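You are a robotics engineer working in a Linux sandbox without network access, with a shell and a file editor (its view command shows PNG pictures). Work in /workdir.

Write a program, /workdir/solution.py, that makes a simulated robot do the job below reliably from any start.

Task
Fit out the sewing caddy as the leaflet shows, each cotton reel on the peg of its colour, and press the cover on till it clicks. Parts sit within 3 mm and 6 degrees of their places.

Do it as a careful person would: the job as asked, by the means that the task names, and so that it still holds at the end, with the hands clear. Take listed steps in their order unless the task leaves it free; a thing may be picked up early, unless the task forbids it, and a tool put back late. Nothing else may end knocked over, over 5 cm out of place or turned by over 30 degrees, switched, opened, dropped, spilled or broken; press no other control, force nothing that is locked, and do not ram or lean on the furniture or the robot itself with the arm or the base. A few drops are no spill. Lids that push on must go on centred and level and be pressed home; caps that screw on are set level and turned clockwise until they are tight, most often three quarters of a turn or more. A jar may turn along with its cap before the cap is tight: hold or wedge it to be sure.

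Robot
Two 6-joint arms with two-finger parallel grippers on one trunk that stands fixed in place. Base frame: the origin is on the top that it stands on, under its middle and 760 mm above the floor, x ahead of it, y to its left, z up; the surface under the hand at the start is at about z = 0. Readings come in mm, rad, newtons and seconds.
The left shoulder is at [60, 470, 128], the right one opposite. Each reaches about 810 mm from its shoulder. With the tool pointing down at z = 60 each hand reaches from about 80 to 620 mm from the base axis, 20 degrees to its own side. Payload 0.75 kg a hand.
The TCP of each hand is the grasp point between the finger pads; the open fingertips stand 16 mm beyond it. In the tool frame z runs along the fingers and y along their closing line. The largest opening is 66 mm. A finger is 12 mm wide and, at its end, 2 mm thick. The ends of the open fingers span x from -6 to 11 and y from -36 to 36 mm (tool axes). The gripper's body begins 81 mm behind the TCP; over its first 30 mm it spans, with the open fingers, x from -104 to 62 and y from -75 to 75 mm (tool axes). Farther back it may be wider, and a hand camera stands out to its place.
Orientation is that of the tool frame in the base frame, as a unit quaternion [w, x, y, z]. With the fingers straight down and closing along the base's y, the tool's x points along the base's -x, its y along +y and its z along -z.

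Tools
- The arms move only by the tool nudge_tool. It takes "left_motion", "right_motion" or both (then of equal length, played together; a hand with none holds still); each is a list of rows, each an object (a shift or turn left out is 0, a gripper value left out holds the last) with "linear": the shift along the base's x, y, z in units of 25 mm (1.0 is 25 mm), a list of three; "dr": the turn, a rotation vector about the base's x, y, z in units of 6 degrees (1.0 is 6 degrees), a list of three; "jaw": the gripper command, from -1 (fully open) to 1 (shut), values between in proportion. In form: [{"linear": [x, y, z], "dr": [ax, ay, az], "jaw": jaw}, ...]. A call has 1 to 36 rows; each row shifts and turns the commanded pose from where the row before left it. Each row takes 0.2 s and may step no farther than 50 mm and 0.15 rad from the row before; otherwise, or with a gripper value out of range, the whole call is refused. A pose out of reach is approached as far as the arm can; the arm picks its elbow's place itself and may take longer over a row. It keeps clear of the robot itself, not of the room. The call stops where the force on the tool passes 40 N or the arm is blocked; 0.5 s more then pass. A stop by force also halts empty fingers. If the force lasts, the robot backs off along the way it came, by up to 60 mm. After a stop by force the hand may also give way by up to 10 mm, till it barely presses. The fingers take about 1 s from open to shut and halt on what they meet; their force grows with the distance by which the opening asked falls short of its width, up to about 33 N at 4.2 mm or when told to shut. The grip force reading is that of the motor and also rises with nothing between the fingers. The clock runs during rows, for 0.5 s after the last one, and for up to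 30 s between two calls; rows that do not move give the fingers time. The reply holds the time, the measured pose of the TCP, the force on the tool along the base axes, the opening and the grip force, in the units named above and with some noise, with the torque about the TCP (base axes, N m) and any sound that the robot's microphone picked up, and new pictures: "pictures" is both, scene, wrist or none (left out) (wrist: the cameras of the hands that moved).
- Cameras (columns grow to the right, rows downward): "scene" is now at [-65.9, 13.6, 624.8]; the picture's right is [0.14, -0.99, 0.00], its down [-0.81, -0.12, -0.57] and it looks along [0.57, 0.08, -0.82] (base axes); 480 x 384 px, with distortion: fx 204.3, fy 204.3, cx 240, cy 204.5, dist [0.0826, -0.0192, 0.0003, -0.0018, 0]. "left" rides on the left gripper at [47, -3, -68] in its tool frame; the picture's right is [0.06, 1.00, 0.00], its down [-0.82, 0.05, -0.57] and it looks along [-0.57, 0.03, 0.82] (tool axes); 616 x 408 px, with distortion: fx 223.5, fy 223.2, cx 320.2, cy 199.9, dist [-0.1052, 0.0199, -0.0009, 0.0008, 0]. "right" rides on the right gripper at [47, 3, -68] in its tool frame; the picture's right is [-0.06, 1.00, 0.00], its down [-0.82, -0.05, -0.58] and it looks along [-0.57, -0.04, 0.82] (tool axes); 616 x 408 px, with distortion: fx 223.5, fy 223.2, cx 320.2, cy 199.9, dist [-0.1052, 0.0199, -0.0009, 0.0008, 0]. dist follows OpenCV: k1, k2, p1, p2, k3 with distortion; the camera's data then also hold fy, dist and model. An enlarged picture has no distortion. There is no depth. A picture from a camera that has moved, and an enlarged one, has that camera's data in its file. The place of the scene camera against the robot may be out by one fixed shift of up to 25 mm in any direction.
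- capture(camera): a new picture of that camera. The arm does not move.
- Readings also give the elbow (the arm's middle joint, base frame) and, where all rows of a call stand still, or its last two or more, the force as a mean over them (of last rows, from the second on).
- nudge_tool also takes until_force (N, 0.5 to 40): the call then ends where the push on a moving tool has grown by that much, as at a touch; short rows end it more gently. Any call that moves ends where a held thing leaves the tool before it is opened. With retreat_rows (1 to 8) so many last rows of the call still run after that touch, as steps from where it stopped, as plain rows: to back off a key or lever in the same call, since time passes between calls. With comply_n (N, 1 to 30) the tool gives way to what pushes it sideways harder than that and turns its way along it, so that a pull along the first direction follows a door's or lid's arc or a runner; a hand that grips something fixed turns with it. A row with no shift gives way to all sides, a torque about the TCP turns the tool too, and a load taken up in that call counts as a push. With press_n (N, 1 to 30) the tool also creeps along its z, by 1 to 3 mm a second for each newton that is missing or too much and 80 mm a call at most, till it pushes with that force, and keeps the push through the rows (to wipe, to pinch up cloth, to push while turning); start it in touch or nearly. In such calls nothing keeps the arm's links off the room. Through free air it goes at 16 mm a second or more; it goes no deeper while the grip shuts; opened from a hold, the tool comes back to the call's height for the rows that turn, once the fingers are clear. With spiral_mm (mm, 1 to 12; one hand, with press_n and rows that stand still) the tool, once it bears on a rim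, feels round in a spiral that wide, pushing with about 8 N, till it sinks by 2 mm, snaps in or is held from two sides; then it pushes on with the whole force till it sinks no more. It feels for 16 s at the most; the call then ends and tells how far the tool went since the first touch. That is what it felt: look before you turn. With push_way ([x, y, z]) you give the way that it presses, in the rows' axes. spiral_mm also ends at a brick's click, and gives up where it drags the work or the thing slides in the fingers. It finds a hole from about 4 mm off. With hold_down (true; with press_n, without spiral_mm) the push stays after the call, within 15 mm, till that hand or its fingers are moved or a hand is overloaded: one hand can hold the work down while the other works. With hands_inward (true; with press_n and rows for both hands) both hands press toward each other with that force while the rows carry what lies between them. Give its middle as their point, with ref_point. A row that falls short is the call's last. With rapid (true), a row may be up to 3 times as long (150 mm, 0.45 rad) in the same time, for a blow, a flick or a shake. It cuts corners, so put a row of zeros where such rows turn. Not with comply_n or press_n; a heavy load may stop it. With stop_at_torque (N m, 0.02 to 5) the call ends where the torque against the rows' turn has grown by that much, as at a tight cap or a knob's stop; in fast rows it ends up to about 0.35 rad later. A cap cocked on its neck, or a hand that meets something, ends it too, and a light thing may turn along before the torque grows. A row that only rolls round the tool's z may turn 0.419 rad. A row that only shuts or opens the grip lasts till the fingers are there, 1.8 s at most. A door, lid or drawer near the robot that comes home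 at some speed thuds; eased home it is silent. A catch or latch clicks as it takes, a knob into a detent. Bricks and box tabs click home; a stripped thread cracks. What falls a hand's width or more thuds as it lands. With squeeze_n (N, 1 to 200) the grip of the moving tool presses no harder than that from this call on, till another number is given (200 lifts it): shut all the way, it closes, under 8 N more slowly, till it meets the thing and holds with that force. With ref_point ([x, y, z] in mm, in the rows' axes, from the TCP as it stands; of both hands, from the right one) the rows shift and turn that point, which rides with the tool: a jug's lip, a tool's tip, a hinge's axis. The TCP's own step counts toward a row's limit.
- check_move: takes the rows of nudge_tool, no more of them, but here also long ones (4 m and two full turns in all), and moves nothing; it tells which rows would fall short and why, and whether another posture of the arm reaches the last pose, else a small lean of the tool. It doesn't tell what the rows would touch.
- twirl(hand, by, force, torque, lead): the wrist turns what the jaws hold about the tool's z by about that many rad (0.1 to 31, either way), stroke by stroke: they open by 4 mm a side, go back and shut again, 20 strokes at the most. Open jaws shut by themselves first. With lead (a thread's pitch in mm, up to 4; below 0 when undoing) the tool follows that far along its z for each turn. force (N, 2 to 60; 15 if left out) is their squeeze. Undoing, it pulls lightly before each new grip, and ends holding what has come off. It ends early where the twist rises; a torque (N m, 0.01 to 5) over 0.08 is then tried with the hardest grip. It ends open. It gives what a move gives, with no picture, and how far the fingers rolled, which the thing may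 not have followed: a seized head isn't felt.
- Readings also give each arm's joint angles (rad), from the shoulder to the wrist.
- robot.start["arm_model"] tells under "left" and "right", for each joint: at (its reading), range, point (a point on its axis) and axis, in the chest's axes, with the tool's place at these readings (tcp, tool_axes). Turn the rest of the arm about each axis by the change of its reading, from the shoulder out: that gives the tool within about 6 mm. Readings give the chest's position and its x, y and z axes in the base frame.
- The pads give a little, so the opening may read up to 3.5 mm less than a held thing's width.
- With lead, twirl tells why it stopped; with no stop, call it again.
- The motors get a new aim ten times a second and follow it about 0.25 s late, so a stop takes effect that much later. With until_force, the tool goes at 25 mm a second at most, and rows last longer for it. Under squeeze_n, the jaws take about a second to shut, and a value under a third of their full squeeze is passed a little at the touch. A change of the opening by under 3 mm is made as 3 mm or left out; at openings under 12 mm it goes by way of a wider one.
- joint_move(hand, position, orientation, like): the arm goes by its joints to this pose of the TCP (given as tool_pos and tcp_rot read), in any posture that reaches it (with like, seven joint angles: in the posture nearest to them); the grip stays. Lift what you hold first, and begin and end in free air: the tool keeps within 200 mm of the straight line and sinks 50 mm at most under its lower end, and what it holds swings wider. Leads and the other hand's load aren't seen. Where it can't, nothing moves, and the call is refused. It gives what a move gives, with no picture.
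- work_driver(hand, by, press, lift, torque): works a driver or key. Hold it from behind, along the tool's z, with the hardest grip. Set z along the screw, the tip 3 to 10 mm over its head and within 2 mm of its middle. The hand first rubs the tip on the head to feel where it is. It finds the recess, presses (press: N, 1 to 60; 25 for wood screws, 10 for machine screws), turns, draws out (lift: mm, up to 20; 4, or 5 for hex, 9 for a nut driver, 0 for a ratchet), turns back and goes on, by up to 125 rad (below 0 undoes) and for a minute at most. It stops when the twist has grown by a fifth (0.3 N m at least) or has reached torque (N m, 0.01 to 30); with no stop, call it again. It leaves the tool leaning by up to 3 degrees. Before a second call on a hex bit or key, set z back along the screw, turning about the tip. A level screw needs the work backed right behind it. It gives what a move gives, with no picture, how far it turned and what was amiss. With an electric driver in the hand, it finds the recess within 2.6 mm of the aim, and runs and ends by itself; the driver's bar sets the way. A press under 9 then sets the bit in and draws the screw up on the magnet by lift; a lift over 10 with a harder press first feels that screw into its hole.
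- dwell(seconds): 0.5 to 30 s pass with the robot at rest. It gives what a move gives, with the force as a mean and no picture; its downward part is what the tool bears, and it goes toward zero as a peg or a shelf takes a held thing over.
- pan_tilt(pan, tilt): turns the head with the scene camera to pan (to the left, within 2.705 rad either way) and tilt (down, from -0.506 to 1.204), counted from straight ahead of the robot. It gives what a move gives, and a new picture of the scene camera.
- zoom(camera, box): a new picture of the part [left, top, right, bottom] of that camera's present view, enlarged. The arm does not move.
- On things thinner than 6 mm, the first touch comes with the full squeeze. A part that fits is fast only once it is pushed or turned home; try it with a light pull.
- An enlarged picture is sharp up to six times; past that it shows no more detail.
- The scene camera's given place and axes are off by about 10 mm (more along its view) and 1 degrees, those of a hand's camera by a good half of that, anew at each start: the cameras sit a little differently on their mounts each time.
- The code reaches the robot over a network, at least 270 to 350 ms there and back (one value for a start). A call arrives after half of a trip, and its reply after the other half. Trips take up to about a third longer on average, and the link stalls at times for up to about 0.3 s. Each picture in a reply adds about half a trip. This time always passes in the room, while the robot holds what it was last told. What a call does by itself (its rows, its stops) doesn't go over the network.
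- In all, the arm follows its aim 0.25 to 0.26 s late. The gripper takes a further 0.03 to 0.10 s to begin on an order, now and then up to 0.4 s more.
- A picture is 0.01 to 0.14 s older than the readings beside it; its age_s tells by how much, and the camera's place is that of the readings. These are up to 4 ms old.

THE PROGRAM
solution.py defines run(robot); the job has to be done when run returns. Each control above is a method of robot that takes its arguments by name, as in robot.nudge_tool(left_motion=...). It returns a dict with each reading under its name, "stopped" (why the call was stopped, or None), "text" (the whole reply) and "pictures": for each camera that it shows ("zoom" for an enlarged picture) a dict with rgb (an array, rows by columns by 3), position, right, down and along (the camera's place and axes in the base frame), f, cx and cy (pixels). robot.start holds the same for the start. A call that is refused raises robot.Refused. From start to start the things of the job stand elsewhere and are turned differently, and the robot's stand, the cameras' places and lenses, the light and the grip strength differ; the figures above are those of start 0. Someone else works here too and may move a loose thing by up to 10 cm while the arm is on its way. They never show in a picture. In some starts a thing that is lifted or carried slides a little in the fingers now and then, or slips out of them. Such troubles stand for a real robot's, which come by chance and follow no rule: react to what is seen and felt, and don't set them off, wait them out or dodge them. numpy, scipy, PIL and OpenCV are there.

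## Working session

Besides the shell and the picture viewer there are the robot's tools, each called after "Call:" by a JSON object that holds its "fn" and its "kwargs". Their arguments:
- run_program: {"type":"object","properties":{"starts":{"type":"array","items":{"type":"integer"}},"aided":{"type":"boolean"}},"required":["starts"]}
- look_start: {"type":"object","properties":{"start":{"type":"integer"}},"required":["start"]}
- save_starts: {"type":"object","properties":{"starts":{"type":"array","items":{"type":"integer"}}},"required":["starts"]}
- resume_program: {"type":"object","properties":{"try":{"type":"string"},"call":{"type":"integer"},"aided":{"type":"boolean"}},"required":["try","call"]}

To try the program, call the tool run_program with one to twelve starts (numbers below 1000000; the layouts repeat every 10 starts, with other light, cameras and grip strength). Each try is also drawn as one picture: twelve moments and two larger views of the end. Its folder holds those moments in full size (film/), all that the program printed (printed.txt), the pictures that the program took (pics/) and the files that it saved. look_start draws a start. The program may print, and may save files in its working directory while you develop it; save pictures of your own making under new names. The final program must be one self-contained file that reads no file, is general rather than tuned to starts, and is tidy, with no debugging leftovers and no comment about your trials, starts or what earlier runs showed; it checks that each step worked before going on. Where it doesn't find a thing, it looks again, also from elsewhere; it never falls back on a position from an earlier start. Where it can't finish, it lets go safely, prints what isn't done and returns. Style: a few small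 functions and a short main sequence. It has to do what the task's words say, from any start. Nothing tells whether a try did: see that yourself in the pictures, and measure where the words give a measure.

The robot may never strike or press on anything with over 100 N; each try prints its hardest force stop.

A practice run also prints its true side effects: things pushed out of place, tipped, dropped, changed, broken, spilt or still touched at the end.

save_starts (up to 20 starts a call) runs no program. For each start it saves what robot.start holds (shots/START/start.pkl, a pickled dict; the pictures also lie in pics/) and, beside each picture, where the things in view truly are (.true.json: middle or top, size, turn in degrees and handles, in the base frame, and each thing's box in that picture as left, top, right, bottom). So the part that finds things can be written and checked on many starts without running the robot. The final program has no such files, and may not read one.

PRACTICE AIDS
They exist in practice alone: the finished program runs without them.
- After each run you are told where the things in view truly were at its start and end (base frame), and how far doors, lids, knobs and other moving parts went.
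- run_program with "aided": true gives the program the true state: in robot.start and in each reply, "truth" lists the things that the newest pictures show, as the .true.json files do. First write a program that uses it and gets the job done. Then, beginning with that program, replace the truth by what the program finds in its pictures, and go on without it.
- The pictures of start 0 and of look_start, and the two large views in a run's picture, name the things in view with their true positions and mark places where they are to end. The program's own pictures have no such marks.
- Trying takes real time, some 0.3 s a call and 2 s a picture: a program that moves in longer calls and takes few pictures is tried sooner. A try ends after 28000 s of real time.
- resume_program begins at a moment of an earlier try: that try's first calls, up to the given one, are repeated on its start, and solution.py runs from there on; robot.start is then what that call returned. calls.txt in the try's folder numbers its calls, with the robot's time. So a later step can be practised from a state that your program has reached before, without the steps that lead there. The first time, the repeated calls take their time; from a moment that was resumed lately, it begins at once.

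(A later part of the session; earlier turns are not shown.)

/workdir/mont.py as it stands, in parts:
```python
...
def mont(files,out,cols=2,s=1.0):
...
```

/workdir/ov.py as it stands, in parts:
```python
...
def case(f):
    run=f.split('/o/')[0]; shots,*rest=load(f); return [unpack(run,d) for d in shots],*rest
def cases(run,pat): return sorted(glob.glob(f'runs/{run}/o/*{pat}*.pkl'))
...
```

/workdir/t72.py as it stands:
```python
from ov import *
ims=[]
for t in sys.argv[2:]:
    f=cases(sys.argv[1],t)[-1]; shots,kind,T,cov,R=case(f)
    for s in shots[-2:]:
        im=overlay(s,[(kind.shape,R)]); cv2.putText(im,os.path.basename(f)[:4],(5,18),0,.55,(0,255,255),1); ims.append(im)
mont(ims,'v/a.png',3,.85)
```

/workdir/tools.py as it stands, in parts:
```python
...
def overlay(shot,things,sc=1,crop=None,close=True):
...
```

```bash
cd /workdir; ls runs | tail -80 | tr '\n' ' '; cat sm.py
```

```text
032_start1013 033_start1022 033_start1036 034_start52 034_start53 034_start54 034_start55 034_start56 034_start57 034_start58 034_start59 034_start60 034_start61 034_start62 034_start63 035_start41 035_start53 035_start56 035_start58 036_start53 036_start56 036_start58 037_start64 037_start65 037_start66 037_start67 037_start68 037_start69 037_start70 037_start71 037_start72 037_start73 037_start74 037_start75 038_start68 039_start53 039_start56 039_start58 039_start67 039_start68 039_start72 040_start76 040_start77 040_start78 040_start79 040_start80 040_start81 040_start82 040_start83 040_start84 040_start85 040_start86 040_start87 041_start88 041_start89 041_start90 041_start91 041_start92 041_start93 041_start94 041_start95 041_start96 041_start97 041_start98 041_start99 042_start96 043_start96 044_start96 045_start100 045_start101 045_start102 045_start103 045_start104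 045_start105 045_start106 045_start107 045_start108 045_start109 045_start110 045_start111 """sm.py RUN... : one line per step"""
import sys,re,glob
for pat in sys.argv[1:]:
  for run in sorted(glob.glob(f'runs/{pat}*')):
    out=[]; cur=None
    for l in open(run+'/log.txt'):
        n=int(re.match(r'\[(\d+)',l)[1]) if l[0]=='[' else 0
        if '== step' in l:
            m=re.search(r'step (\d+) (.*) t=',l); cur=[f'{m[1]}{m[2].split()[0][:4]}@{n}',0,[]]; out.append(cur)
        elif cur is None:
            if 'missing []' not in l and any(k in l for k in('missing','STOP','SOUND','False')): out.append(['pre',0,[l.split('found')[0].strip()]])
        elif 'entered' in l: cur[1]+=1
        elif any(k in l for k in('RETRY','STOPPED','SOUND','FAILED')): cur[2].append(l.strip()[:130])
        elif 'missing' in l and 'missing []' not in l: cur[2].append(l.split('found')[0].strip())
        elif 'END' in l: cur[2].append(l.strip())
    print(run[5:],' '.join(c[0]+(f'x{c[1]}' if c[1]>1 else '')+(' {'+'; '.join(c[2])+'}' if c[2] else '') for c in out if c[1]!=1 or c[2]), open(run+'/printed.txt').read().strip()[-300:])
```

```bash
cd /workdir; export OMP_NUM_THREADS=1 OPENBLAS_NUM_THREADS=1; python t72.py 045_start107 0270 0277 0295 0316 0337 2>&1 | tail -3; python - <<'E'
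from PIL import Image
print(Image.open('/workdir/v/a.png').size)
E
```

```text
(1572, 1047)
```

View /workdir/v/a.png

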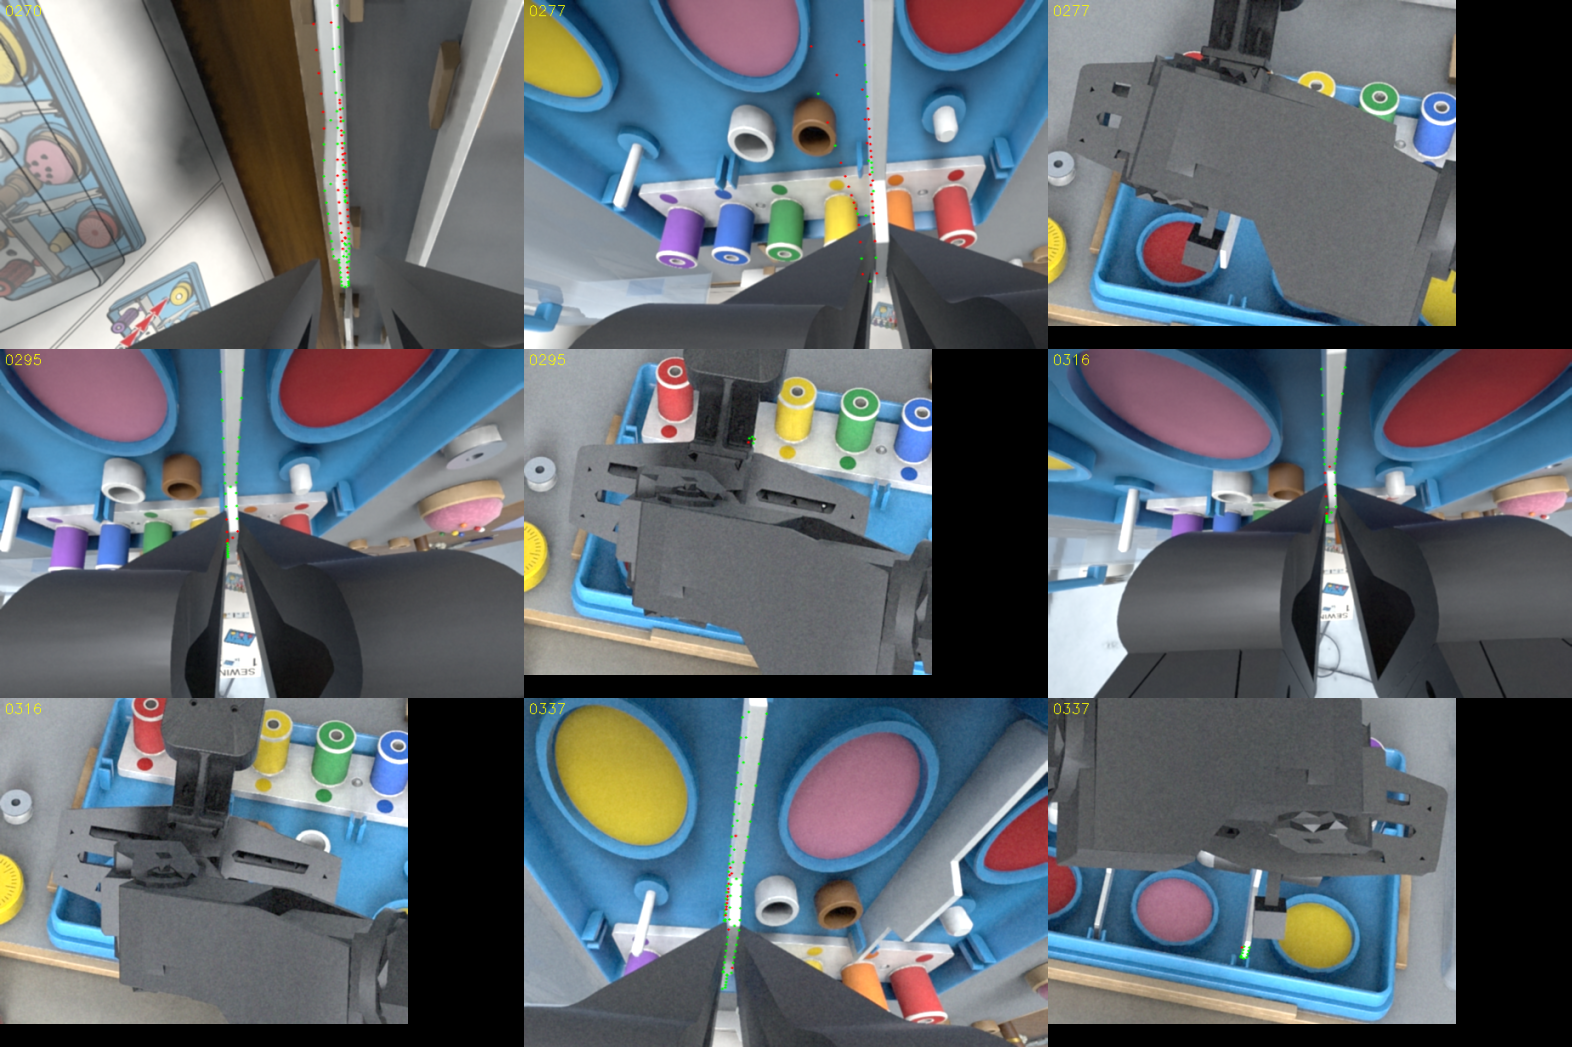

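```bash
cd /workdir; for r in runs/0{37,40,45}_start*; do echo -n "${r:5} "; awk '/== step 7/,/== step 9/' $r/log.txt | grep -E "sight<|entered|RETRY|in_hand|== step 8" | awk '/sight</{match($0,/\[[^]]*\] share/); s=substr($0,RSTART+1,RLENGTH-8); split(s,a," "); printf " S(%s,%s)", a[1],a[2]} /entered/{printf " E"} /in_hand/{match($0,/divider \[[^]]*\] share/); s=substr($0,RSTART+9,RLENGTH-16); split(s,a," "); if (a[1]>2.5||a[1]<-2.5||a[5]>5||a[5]<-5) printf " H(%s,%s)", a[1],a[5]} /RETRY/{printf " RETRY"} /== step 8/{printf " |"}'; echo; done
```

```text
037_start64  S(-1.5,-0.6) E | S(-1.2,-1.) E
037_start65  S(-0.9,-0.5) E | S(-0.4,-0.3) H(2.8,-2.5) E
037_start66  S(-1.4,-1.9) E | S(-1.9,-3.9) E
037_start67  S(-1.8,0.1) E | S(-1.2,-0.) E
037_start68  S(-1.5,-0.2) E | S(0.3,-0.1) E E
037_start69  S(-1.6,-0.3) E | S(-2.1,-3.9) E
037_start70  S(-1.3,-0.1) E | S(-0.8,0.) E
037_start71  S(-1.4,-0.5) E | S(-1.5,-1.2) E
037_start72  S(-1.4,0.4) H(-4.6,2.4) E H(-1.9,6.2) H(7.6,-5.4) E | S(-1.6,-0.8) E
037_start73  S(-2.1,-0.9) E | S(-1.1,0.) E
037_start74  S(-1.5,-1.1) E | S(-0.5,-1.5) E
037_start75  S(-1.1,-1.6) E | S(0.2,1.3) E
040_start76  S(-1.1,-0.4) E | S(-1.5,0.1) E
040_start77  S(-0.7,0.3) H(3.5,-4.6) H(-3.4,-0.7) E | S(-1.2,-0.3) E
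040_start78  S(-1.,0.2) E | S(-1.1,-1.1) E
040_start79  S(-1.3,-0.8) E | S(-2.3,-5.5) E
040_start80  S(-0.9,-0.5) E | S(-2.,0.6) E
040_start81  S(-2.5,0.) E | S(-1.7,-2.2) E
040_start82  S(-2.3,-1.) E | S(-2.2,-1.6) E
040_start83  S(-1.6,-1.2) E | S(-1.5,0.1) E
040_start84  S(-0.8,-2.3) E | S(1.2,-1.5) E
040_start85  S(-2.1,-0.7) E | S(-1.7,-1.5) E
040_start86  S(-1.7,0.6) E | S(-0.6,-1.7) E
040_start87  S(-0.9,0.1) E | S(-0.5,-1.4) E H(-1.5,11.9) E
045_start100  S(-1.1,-0.7) E | S(-0.7,-0.9) E
045_start101  S(-2.3,-0.8) E | S(-1.5,-0.6) E
045_start102  S(-2.1,-1.2) E | S(-2.5,-1.) E
045_start103  S(-1.4,0.5) E | S(-2.7,-0.8) E
045_start104  S(-1.7,-1.) E | S(-2.3,-0.9) E
045_start105  S(-1.9,1.) E | S(-2.4,-1.3) E
045_start106  S(-1.5,0.3) E E | S(-2.1,-3.) E
045_start107  S(-1.3,7.5) H(-0.1,8.9) H(-7.4,21.8) H(1.,-12.1) E E H(-3.1,2.2) E | S(-1.5,-0.) E
045_start108  S(-1.8,0.1) E | S(-1.3,-0.4) E
045_start109  S(-1.5,0.5) E | S(-2.9,-6.5) E
045_start110  S(-1.1,-0.1) E | S(-0.5,-0.4) E
045_start111  S(-2.6,1.2) E | S(-1.,-1.) E
```

```bash
cd /workdir; sed -n '225,335p' runs/045_start107/log.txt | cut -c1-170 | grep -vE "settled|lowered" | awk 'NR<22 || NR>55'; cat src/40_arm.py
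```

```text
[491]   refine long divider [0.1 0.1 0.  0.  0.3 0. ] share 0.70 n 331 at [30.7  0.6 58.9] axis [-0.1  0.3] agree 0.99 in_hand<look_at_seat
[495]   entered [ 0.7 -1.1 21.5] F [-2.5  2.3  5.4]
[500]   refine long divider [-0.  -0.1 -0.  -0.  -0.   0. ] share 0.69 n 326 at [32.   0.7 57. ] axis [-0.4 -0.1] agree 0.99 in_hand<look_at_seat
[505]   entered [ 0.3  0.2 21. ] F [-3.3  3.7  5.3]
[510]   refine long divider [-0.1 -0.   0.1 -0.  -0.2  0. ] share 0.68 n 317 at [31.5  0.7 59.2] axis [-0.8  0.3] agree 0.99 in_hand<look_at_seat
[514]   entered [-0.1 -0.5 21.9] F [-3.4  4.   5.7]
[515] RETRY the long divider does not go in
[519]   grip 8.0 -> 8.0 F0 moved [-23.5 -29.1  -3. ]
[527]   refine long divider [ 2.2 -0.2  0.  -1.3 -7.7 -0.6] share 0.49 n 96 at [32.8 -0.2 30.5] axis [-7.6  1.4] agree 0.50 confirm<inspect
[530]   refine long divider [  2.8  -0.7   2.2   0.2 -12.   -0.3] share 0.44 n 110 at [33.4 -0.7 32.7] axis [-11.9  -0.1] agree 0.73 confirm<inspect
[533]   refine long divider [-2.5  1.8 -2.1  1.2 -1.4  0.2] share 0.51 n 94 at [28.1  1.8 28.4] axis [-1.4 -1.2] agree 0.24 confirm<inspect
[564]   survey missing [] found [('cover', 69, -257, 50, 0), ('long divider', 208, 11, 28, 0), ('chalk pencil', 224, 215, 38, 0), ('tape measure', -66, 177, 16, 0), ('nee
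[564] == step 9 long divider t=892
[564]   plan l2.8 -90/30>-90/30 at [207.6  11.3  27.7] tilt 0
[566]   refine long divider [-0.2 -0.8  0.4  0.8  1.1 -1.3] share 0.57 n 105 at [207.5  10.5  28. ] axis [ 1.3 -0.8] agree 0.98 sight<approach
[567]   plan l4.9 -91/34>-90/35 at [207.5  10.5  28. ] tilt 2
[569]   refine long divider [-0.3  0.4  0.1  0.1  2.1 -0.2] share 0.45 n 77 at [207.2  10.9  28.1] axis [ 3.4 -1. ] agree 0.99 confirm<pick
[571]   grip 0.0 -> 2.1 F23 moved [ 0.7 -0.7  0.3]
[576]   refine long divider [-0.2  1.6 -1.6 -0.8  0.  -0.1] share 0.78 n 307 at [ 31.2   1.3 100.7] axis [-0.1  0.9] agree 0.98 in_hand<look_at_seat
[580]   refine long divider [ 0.1 -0.2 -0.1  0.2  0.1  0.2] share 0.79 n 307 at [32.6  1.7 58.2] axis [-0.2 -0.4] agree 0.99 in_hand<look_at_seat
[582]   entered [-0.  -0.4 19.1] F [-0.4  0.3  3.7]
[737]   refine long divider [ 1.4 -0.5  1.   0.2 -1.7 -1.1] share 0.39 n 79 at [32.  -0.5 31.5] axis [-1.7 -0.2] agree 0.31 confirm<inspect
[740]   refine long divider [ 2.6 -0.3  3.8  0.4 -9.4 -0.3] share 0.37 n 93 at [33.2 -0.3 34.3] axis [-9.4 -0.3] agree 0.72 confirm<inspect
[743]   refine long divider [-2.4 -2.8 -2.3 -1.2 -2.5 -1.1] share 0.57 n 86 at [28.2 -2.8 28.2] axis [-2.5  1.2] agree 0.27 confirm<inspect
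[774]   survey missing [] found [('cover', 69, -257, 50, 0), ('chalk pencil', 224, 216, 38, 0), ('tape measure', -66, 177, 16, 0), ('needle wheel', -154, 167, 8, 0), ('ne
[774] == step 9 long divider t=1197
[774]   plan l0.7 -91/11>-90/10 at [28.2 -2.8 28.2] tilt 3
[776]   refine long divider [ 7.7 -8.   1.1  0.2 -1.3  0.4] share 0.44 n 48 at [ 35.2 -10.7  30.3] axis [-3.8  0.9] agree 0.60 sight<approach
[777]   refine long divider [ 1.6  2.1  0.7 -0.3  0.1  3.5] share 0.28 n 30 at [20.7 -0.7 41.8] axis [-2.5  1.3] agree 0.05 sight<approach
[778]   refine long divider [-3.4  3.  -0.5  0.4  0.  -2. ] share 0.39 n 36 at [ 7.3  0.1 52.7] axis [-2.5  0.9] agree 0.28 sight<approach
[779]   refine long divider [-1.3 -0.9 -0.2 -0.1  0.1 -0.6] share 0.35 n 26 at [ 0.9 -3.8 65. ] axis [-2.4  1.3] agree 0.25 sight<approach
[780]   refine long divider [ 2.   3.7 -0.1  0.3 -1.   2. ] share 0.33 n 27 at [-4.2  0.8 77.1] axis [-3.6  0.8] agree 0.15 sight<approach
[780] RETRY the long divider is not where it was
[787]   refine long divider [ 3.2 -0.5  0.8  0.1 -4.4 -0.4] share 0.60 n 71 at [33.8 -0.5 31.3] axis [-4.3 -0.1] agree 0.14 confirm<inspect
[790]   refine long divider [ 4.   2.   4.2 -0.5 -4.8 -0.7] share 0.44 n 112 at [34.6  2.  34.7] axis [-4.8  0.5] agree 0.72 confirm<inspect
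[793]   refine long divider [-2.7 -3.2 -1.2 -0.7 -3.7 -0.8] share 0.48 n 96 at [27.9 -3.2 29.3] axis [-3.7  0.8] agree 0.27 confirm<inspect
[824]   survey missing [] found [('cover', 69, -257, 50, 0), ('long divider', 209, -47, 27, 0), ('chalk pencil', 224, 216, 38, 0), ('tape measure', -66, 177, 16, 0), ('ne
[824] == step 9 long divider t=1268
# ---------------------------------------------------------------- the arms

JOINTS = [0, 1, 3, 4, 5, 6]
UPPER_ARM, FOREARM, HAND = np.array([59.55, 0, 300]), 300, 199.75
REACH = 597   # of the wrist; a straighter elbow locks the arm
SAG = np.array([0, 39, 34, 100, 75, 0]) * 1e-6         # rad that a joint gives, per mm of lever
GIVE = np.array([4, 4, 4, 15, 15, 15]) * 1e-6          # the same for each N of the tool's push
FRICTION = np.array([4.5, 10.3, 8, .6, .5, 3]) * 1e-3  # rad by which a joint trails its command
LEARNING = np.array([0, .3, .3, .5, .5, 0])            # share of a joint's miss that is made up
WIDEST, EMPTY = 66, .9   # the opening of the open fingers, and the most that empty shut ones read

# Sections of a finger from its tip back: z, then x from and to, then y beyond half the opening.
FINGER = ((15.6, -1.4, 8.5, 0, 2), (-10, -10.7, 13.7, 2.6, 13.2), (-25, -16.2, 16.7, 4.1, 19.8),
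          (-50, -25.3, 21.8, 6.7, 30.7))


def jaw(opening):
    return max(1 - 2 * float(opening) / WIDEST, -1)


def row(step):
    return {'linear': (step[:3] / 25).tolist(), 'dr': (step[3:] / (6 * DEG)).tolist()}


def fingers(opening):
    faces = []
    for side in (1, -1):
        rings = [[(x, side * (opening / 2 + y), z)
                  for x, y in ((x0, y0), (x1, y0), (x1, y1), (x0, y1))[::side]]
                 for z, x0, x1, y0, y1 in FINGER]
        faces += loft(rings, 'dark none none')
    return Shape(faces, 1.5)


def camera_of(picture):
    axes = np.array([picture['right'], picture['down'], picture['along']]).T
    return pose(picture['position'], Rotation.from_matrix(axes).as_rotvec())


def box_round(wide, points, least=60):
    """The box of a wide view that holds the points, as far as they are in view."""
    pixels = np.clip(wide.project(points), 0, wide.size)
    low, high = pixels.min(axis=0), pixels.max(axis=0)
    half = wide.size / 2 * min(max(*((high - low) / wide.size), least / wide.size[1]), 1)
    middle = np.clip((low + high) / 2, half, wide.size - half)
    return [int(v) for v in np.r_[middle - half, middle + half]]


def enlarge(robot, head, points):
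    picture = robot.zoom(camera='scene', box=box_round(head, points))['pictures']['zoom']
    return Shot(picture, head.camera, head.gains)


def mosaic(robot, head, points):
    """A sharp picture of all the points in the head's view, pieced together from enlarged ones."""
    pixels, tile = np.clip(head.project(points), 0, head.size), head.size // 6
    low, high = pixels.min(axis=0), pixels.max(axis=0)
    low, high = np.minimum(low, head.size - tile), np.maximum(high - tile, 0)
    counts = np.ceil(abs(high - low) / (.85 * tile)).astype(int) + 1
    boxes = [[int(v) for v in np.r_[corner, corner + tile]]
             for corner in itertools.product(*map(np.linspace, low, high, counts))]
    pictures = [robot.zoom(camera='scene', box=box)['pictures']['zoom'] for box in boxes]
    f = min(5.5 * head.f[0], 1200)
    scales = np.array([[f / p['f']] for p in pictures])
    corners = -scales * [(p['cx'], p['cy']) for p in pictures]
    origin = corners.min(axis=0)
    size = tuple(((corners + scales * head.size).max(axis=0) - origin).astype(int))
    ramps = [np.minimum(np.arange(1, n + 1), np.arange(n, 0, -1)) for n in head.size[::-1]]
    weight, total = np.float32(np.minimum.outer(*ramps))[..., None], 1e-6
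    for picture, scale, corner in zip(pictures, scales, corners):
        warp = np.c_[scale * np.eye(2), corner - origin + (scale - 1) / 2]
        total = total + cv2.warpAffine(np.dstack([picture['rgb'] * weight, weight]), warp, size)
    whole = {'rgb': total[..., :3] / total[..., 3:], 'f': f, 'cx': -origin[0], 'cy': -origin[1]}
    return Shot(whole, head.camera, head.gains)


class Arm:
    """One arm, with the errors of its base, its joints and its camera's mount as far as known."""

    def __init__(self, robot, side):
        self.robot, self.side, self.base = robot, side, np.eye(4)
        model = robot.start['arm_model'][side]
        self.root = np.add(robot.start['chest position'], model['point'][1])
        self.outward, self.limits = np.sign(self.root[1]), np.array(model['range'])[JOINTS]
        self.error = np.zeros(15)
        self.cov = np.diag(np.r_[20, 20, 4, np.array([2, .6, .8, 3.5, 2, 2]) * DEG,
                                 6, 4, 12, np.full(3, .6 * DEG)] ** 2)
        self.heard = ''
        self.note(robot.start)
        self.lens = robot.start['pictures'][side]
        self.mount = inverse(self.reading) @ camera_of(self.lens)
        self.command, self.bias, self.gains = self.reading, np.zeros(6), np.ones(3)

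    def chain(self, q):
        """Tool poses in the robot's own frame for rows of joint angles."""
        q = np.atleast_2d(q)
        upper = Rotation.from_euler('ZY', np.c_[-q[:, 0], q[:, 1]])
        fore = upper * Rotation.from_rotvec(q[:, 2:3] * Y)
        tool = fore * Rotation.from_euler('ZYZ', q[:, 3:] * [-1, 1, -1])
        return poses(self.root + upper.apply(UPPER_ARM) + fore.apply(FOREARM * Z)
                     + tool.apply(HAND * Z), tool)

    def unchain(self, T, reach=605):
        """The joint angles for tool poses in the robot's own frame, with the wrist in reach."""
        T = np.reshape(T, (-1, 4, 4))
        x, y, z = (T[:, :3, 3] - HAND * T[:, :3, 2] - self.root).T
        upper, far = np.linalg.norm(UPPER_ARM), np.minimum(np.sqrt(x * x + y * y + z * z), reach)
        heading, slope = np.arctan2(y, x), np.arctan2(np.hypot(x, y), z)
        up, down = (np.arccos(np.clip((a * a + far * far - b * b) / (2 * a * far), -1, 1))
                    for a, b in ((upper, FOREARM), (FOREARM, upper)))
        shoulder = slope - up - np.arctan2(UPPER_ARM[0], UPPER_ARM[2])
        fore = Rotation.from_euler('ZY', np.c_[heading, slope + down])
        wrist = (fore.inv() * Rotation.from_matrix(T[:, :3, :3])).as_euler('ZYZ')
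        return np.c_[-heading, shoulder, slope + down - shoulder, wrist * [-1, 1, -1]]

    def joints(self, goals):
        own = inverse(pose(self.error[:3]) @ self.base) @ goals
        return self.unchain(own, REACH) - self.error[3:9]

    def tools(self, path):
        return pose(self.error[:3]) @ self.base @ self.chain(path + self.error[3:9])

    def frames(self, error):
        """Where the tool and its camera are, given these errors."""
        tool = pose(error[:3]) @ self.base @ self.chain(self.q + error[3:9])[0]
        return tool, tool @ moved(self.mount, error[9:])

    @property
    def tool(self):
        return self.frames(self.error)[0]

    @property
    def shoulder(self):
        return apply(self.base, self.root) + self.error[:3]

    def reach(self, tools):
        return np.linalg.norm(tools[:, :3, 3] - HAND * tools[:, :3, 2] - self.shoulder, axis=1)

    def bearing(self, point):
        return np.arctan2(*(point - self.shoulder)[1::-1])

    def note(self, reply):
        w, *xyz = reply[f'{self.side}_tcp_rot']
        turn = Rotation.from_quat([*xyz, w]).as_rotvec()
        self.reading = pose(reply[f'{self.side}_tool_pos'], turn)
        self.q = self.unchain(self.reading)[0]
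        self.opening, self.reply = reply[f'{self.side}_gripper_width'], reply
        self.heard += reply.get('heard', '')

    def send(self, rows, **options):
        self.note(self.robot.nudge_tool(**{f'{self.side}_motion': rows}, **options))
        return self.reply['stopped']

    def levers(self, q, along=0):
        """By how many mm a point on the tool's z rises for each rad of each joint."""
        def height(angles):
            return (self.chain(angles) @ [0, 0, along, 1])[:, 2]
        return np.stack([height(q + d) - height(q) for d in 1e-3 * np.eye(6)], axis=1) * 1e3

    def sagging(self, q):
        """The commands at which the joints rest at angles q."""
        return q + SAG * self.levers(q, -110) + self.bias

    def anchor(self, q):
        """Goes to these joint angles by the robot's own way; the commanded pose is then known."""
        command = self.chain(self.sagging(q[None]))[0]
        x, y, z, w = Rotation.from_matrix(command[:3, :3]).as_quat().tolist()
        posture = {} if q is self.q else {'like': self.robot.start[f'{self.side}_joint angles']}
        with contextlib.suppress(self.robot.Refused):
            self.note(self.robot.joint_move(hand=self.side, position=command[:3, 3].tolist(),
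                                            orientation=[w, x, y, z], **posture))
            self.command = command

    def route(self, goals, pace):
        """Joint angles row by row: along straight lines, or by the joints in a wide turn."""
        here, path, t = self.tool, [self.q], np.linspace(0, 1, 41)[:, None]
        for goal in goals:
            step = gap(here, goal)
            if np.linalg.norm(step[3:]) < .2:
                fine = self.joints(np.array([moved(here, step * k) for k in t]))
            else:
                T = self.chain(path[-1] + t * (self.joints(goal) - path[-1]))
                T[:, 2, 3] = np.maximum(T[:, 2, 3], np.linspace(T[0, 2, 3], T[-1, 2, 3], len(T)))
                fine = self.unchain(T, REACH)
            fine = np.clip(fine, self.limits[:, 0] + .1, self.limits[:, 1] - .1)
            T = self.chain(fine)
            shifts = np.linalg.norm(np.diff(T[:, :3, 3], axis=0), axis=1)
            turns = np.linalg.norm(np.diff(T[:, :3, :3], axis=0), axis=(1, 2)) / np.sqrt(2)
            cost = np.r_[0, np.cumsum(np.maximum(shifts / pace, turns / .11) + 1e-6)]
            marks = np.linspace(0, cost[-1], int(cost[-1]) + 2)[1:]
            path += list(np.transpose([np.interp(marks, cost, angles) for angles in fine.T]))
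            here = goal

    def follow(self, path, opening=None, free=True, **options):
        """Follows rows of joint angles, leading each by its sag and friction; tells of a stop."""
        leads = [np.zeros(6)]
        for step in np.diff(path, axis=0):
            leads.append(np.clip(leads[-1] + step / .001, -1, 1))
        leads = np.array(leads[1:] + [leads[-1]] * 2 + [leads[-1] * [0, 0, 0, 1, 1, 1]])
        rows = []
        for T in self.chain(self.sagging(np.r_[path[1:], [path[-1]] * 3]) + leads * FRICTION):
            step, self.command = gap(self.command, T), T
            parts = int(max(np.linalg.norm(step[:3]) / 49, np.linalg.norm(step[3:]) / .149)) + 1
            rows += [row(step / parts)] * parts
        if opening is not None:
            rows[0] = {**rows[0], 'jaw': jaw(opening)}
        for start in range(0, len(rows), 36):
            if self.send(rows[start:start + 36], **options):
                self.command = self.chain(self.sagging(self.q[None]))[0]
                return self.reply['stopped']
        if free and abs(path[-1] - self.q).max() > .12:
            return 'the arm fell short'
        if free:
            self.bias = np.clip(self.bias + (path[-1] - self.q) * LEARNING, -.03, .03)
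        return None

    def refuses(self, goal):
        """Whether the robot would stop short of this pose, as it does near its own body."""
        step = gap(self.command, self.chain(self.sagging(self.joints(goal)))[0])
        reply = self.robot.check_move(**{f'{self.side}_motion': [row(step)]})
        return f'{self.side} hand would fall short' in reply

    def go(self, *goals, pace=32, **options):
        return self.follow(self.route(goals, pace), **options)

    def ease(self, goal, point, **options):
        """Brings a point of the tool a short way to the goal, and the tool to its heading.

        This is done by the wrist, which has little friction; the shoulder helps with the height.
        """
        def miss(angles):
            T = self.tools(angles)[0]
            return np.r_[apply(goal, point) - apply(T, point), 100 * gap(T, goal)[5]]

        q = self.q.copy()
        sinks = abs(miss(q)[2]) > 1.5
        joints, rows = [1, 3, 4, 5][1 - sinks:], [2, 0, 1, 3][1 - sinks:]
        for _ in range(2):
            J = np.array([miss(q) - miss(q + d) for d in 1e-4 * np.eye(6)[joints]]).T[rows] * 1e4
            q[joints] += np.linalg.solve(J.T @ J + 100 * np.eye(len(rows)), J.T @ miss(q)[rows])
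        return self.follow(np.linspace(self.q, q, 2 + sinks), **options)

    def settle(self, goal, point, within, span=0):
        """Brings a point of the tool, and a span each side of it, to the goal; tells if near."""
        for attempt in range(9):
            miss = apply(goal, point) - apply(self.tool, point)
            across = np.hypot(np.linalg.norm(miss[:2]), span * gap(self.tool, goal)[5] / 2)
            there = max(across / within, abs(miss[2]) / 1.5) < 1 + attempt / 10
            near, blocked = np.linalg.norm(miss) < 3.5, attempt > 2 and miss[2] < -5
            if there or blocked or attempt == 8:
                return near
            if attempt < 2 and not near:
                self.go(goal, pace=8)
            else:
                self.ease(goal, point)

    def sink(self, depth):
        """Lowers the tool a short way by the shoulder alone; other joints would run ahead."""
        step = np.eye(6)[1] * -depth / self.levers(self.q[None])[0, 1]
        self.follow(np.linspace(self.q, self.q + step, 3), free=False)

    def press(self, force):
        """Pushes straight down with about this force, and eases off again."""
        q = self.q
        self.follow(np.linspace(q, q - GIVE * self.levers(q[None])[0] * force, 7), free=False)
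        self.follow(np.array([self.q, self.q]), free=False)

    def grip(self, opening, **options):
        self.send([{'jaw': jaw(opening)}], **options)

    def view(self, picture, things=()):
        """A picture of the hand's camera, in which the fingers and these things may hide others."""
        tool, camera = self.frames(self.error)
        shot = Shot(picture, camera, self.gains)
        shot.blockers = [(fingers(self.opening), tool), *things]
        return shot

    def look(self, things=(), points=None):
        """Takes a picture, wide or enlarged on some points."""
        if points is None:
            picture = self.robot.capture(camera=self.side)['pictures'][self.side]
        else:
            box = box_round(self.view(self.lens), points, 80)
            picture = self.robot.zoom(camera=self.side, box=box)['pictures']['zoom']
        self.q = self.unchain(camera_of(picture) @ inverse(self.mount))[0]
        return self.view(picture, things)

    def calibrate(self, shot, shape, carried=False):
        """Updates the errors from a picture of the caddy or the fingers; tells if they showed."""
        def seen(error):
            tool, camera = self.frames(error)
            return shot.camera @ inverse(camera) @ (tool if carried else np.eye(4))

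        def slope(error):
            return np.array([gap(seen(error), seen(error + d)) for d in 1e-4 * np.eye(15)]).T * 1e4

        if not carried:
            self.cov[:3, :3] += .3 ** 2 * np.eye(3)
        J, error = slope(self.error), self.error
        cov = J @ self.cov @ J.T + spread(.6, .6, .6, .15, .15, .15)
        rough = np.trace(cov[:3, :3]) > 9
        found = (search if rough else fit)(*(shot if rough else [shot],), shape, seen(error), cov)
        if found.share < .4 or found.count < 40:
            return False
        noise = inverse(found.info / 3 + inverse(100 * cov)) + spread(.15, .15, .15, .07, .07, .07)
        for _ in range(3):
            J = slope(error)
            gain = self.cov @ J.T @ inverse(J @ self.cov @ J.T + noise)
            error = self.error + gain @ (gap(seen(error), found.pose) + J @ (error - self.error))
        self.error, self.cov = error, self.cov - gain @ J @ self.cov
        return True
```

```bash
cd /workdir; export OMP_NUM_THREADS=1 OPENBLAS_NUM_THREADS=1; cat > t73.py <<'E'
from ov import *
ims=[]
for run,t in (('045_start107','0267'),('045_start107','0322'),('045_start109','short*')):
    fs=cases(run,t)
    f=fs[0] if run!='045_start109' else [f for f in fs][6]
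    shots,kind,T,cov,R=case(f); s=shots[0]
    for P in (T,R):
        im=overlay(s,[(kind.shape,P)]); cv2.putText(im,run[-3:]+' '+os.path.basename(f)[:4],(5,18),0,.55,(0,255,255),1); ims.append(im)
mont(ims,'v/a.png',2,1.2)
E
python t73.py; grep -n "def slack" -A12 src/35_find.py; grep -n "def viewpoint" -A8 src/50_setup.py; cat tools.py | head -40
```

```text
124:def slack(kind, T, shift, height, tilt):
125-    """The covariance of a part's rough pose; a round part's turn about its axis does not show."""
126-    cov = spread(shift, shift, height, tilt, tilt, tilt)
127-    if kind.round:
128-        cov[3:, 3:] -= .999 * cov[3, 3] * np.outer(T[:3, 2], T[:3, 2])
129-    return cov
130-
131-
132-def identify(shot, kind, point, reach=12, height=0):
133-    """The merit and the pose with which a round part best explains the picture near a point."""
134-    def rated(T, reach):
135-        merit, T = window.slide(T, reach)
136-        leaning = .9 - .06 * kind.half[2] / kind.half[0]
45:def viewpoint(point, heading, lean, distance):
46-    """The tool pose whose fingers point at a point from this far."""
47-    return aim(point, heading, lean) @ pose(-distance * Z)
48-
49-
50-def calibrate(arm):
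51-    """Shows the hand's camera its own fingers, and the caddy from several sides."""
52-    views = ((0, 10, 170), (50, 15, 140), (-50, 25, 150), (10, 35, 170), (-90, 0, 140), (0, 0, 200))
53-    fingers_seen = views_taken = 0
import pickle, time, sys, glob, json
from core import *
from vis import bright, grid
from mont import mont
np.set_printoptions(precision=2,suppress=True,linewidth=190)
def cam_of(p):
    T=np.eye(4); u,_,vt=np.linalg.svd(np.array([p['right'],p['down'],p['along']]).T); T[:3,:3]=u@vt; T[:3,3]=p['position']; return T
def overlay(shot,things,sc=1,crop=None,close=True):
    im=cv2.resize(bright(shot.rgb),None,fx=sc,fy=sc,interpolation=cv2.INTER_CUBIC)
    for shape,T in things:
        e=shot.edges(shape,T,close)
        if not len(e[0]): continue
        o,ok,_=shot.offsets(e,T,3,close)
        for q,k in zip(shot.project(apply(T,e[0])),ok&(abs(o)<1)):
            cv2.circle(im,tuple(np.round(((q+.5)*sc-.5)*8).astype(int)),7,(0,255,0) if k else (0,0,255),-1,cv2.LINE_AA,3)
    if crop is not None:
        a=np.array(crop)*sc; im=im[int(max(a[1],0)):int(a[3]),int(max(a[0],0)):int(a[2])]
    return im
def tune(build,P,K,groups,reaches=(5,4,3,2,2),free=(0,1,2,3,4,5),prior=0.3,verbose=True):
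    """groups: list of [shots, T]; refines shape parameters K and the poses"""
    for reach in reaches:
        S=build(P); Sk=[]
        for k in K:
            for e in (1e-2,-1e-2):
                s=build({**P,k:P[k]+e})
                if len(s.point)==len(S.point): break
            Sk.append((s.point-S.point)/e if len(s.point)==len(S.point) else 0*S.point)
        key={p.tobytes()+t.tobytes():i for i,(p,t) in enumerate(zip(S.point,S.tangent))}
        data=[]
        for shots,T in groups:
            J=[];r=[]
            for sh in shots:
                e=sh.edges(S,T,True)
                if not len(e[0]): continue
                o,ok,out=sh.offsets(e,T,reach,True); ix=np.array([key[p.tobytes()+t.tobytes()] for p,t in zip(e[0],e[1])])[ok]
                p=apply(T,e[0][ok]); sl=np.stack([((sh.project(p+.01*a)-sh.project(p))*out[ok]).sum(1)*100 for a in (X,Y,Z)],1)
                J.append(np.c_[np.array([((d[ix]@T[:3,:3].T)*sl).sum(1) for d in Sk]).T.reshape(len(ix),len(K)),sl,np.cross(p-T[:3,3],sl)]); r.append(o[ok])
            data.append((np.vstack(J),np.concatenate(r)))
        nk=len(K); dk=np.zeros(nk); dp=np.zeros((len(groups),6)); reg=np.diag([(1e-2 if i<3 else 1) if i in free else 1e12 for i in range(6)])
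        for sc in np.array([1,.5,.35,.35])*reach:
```

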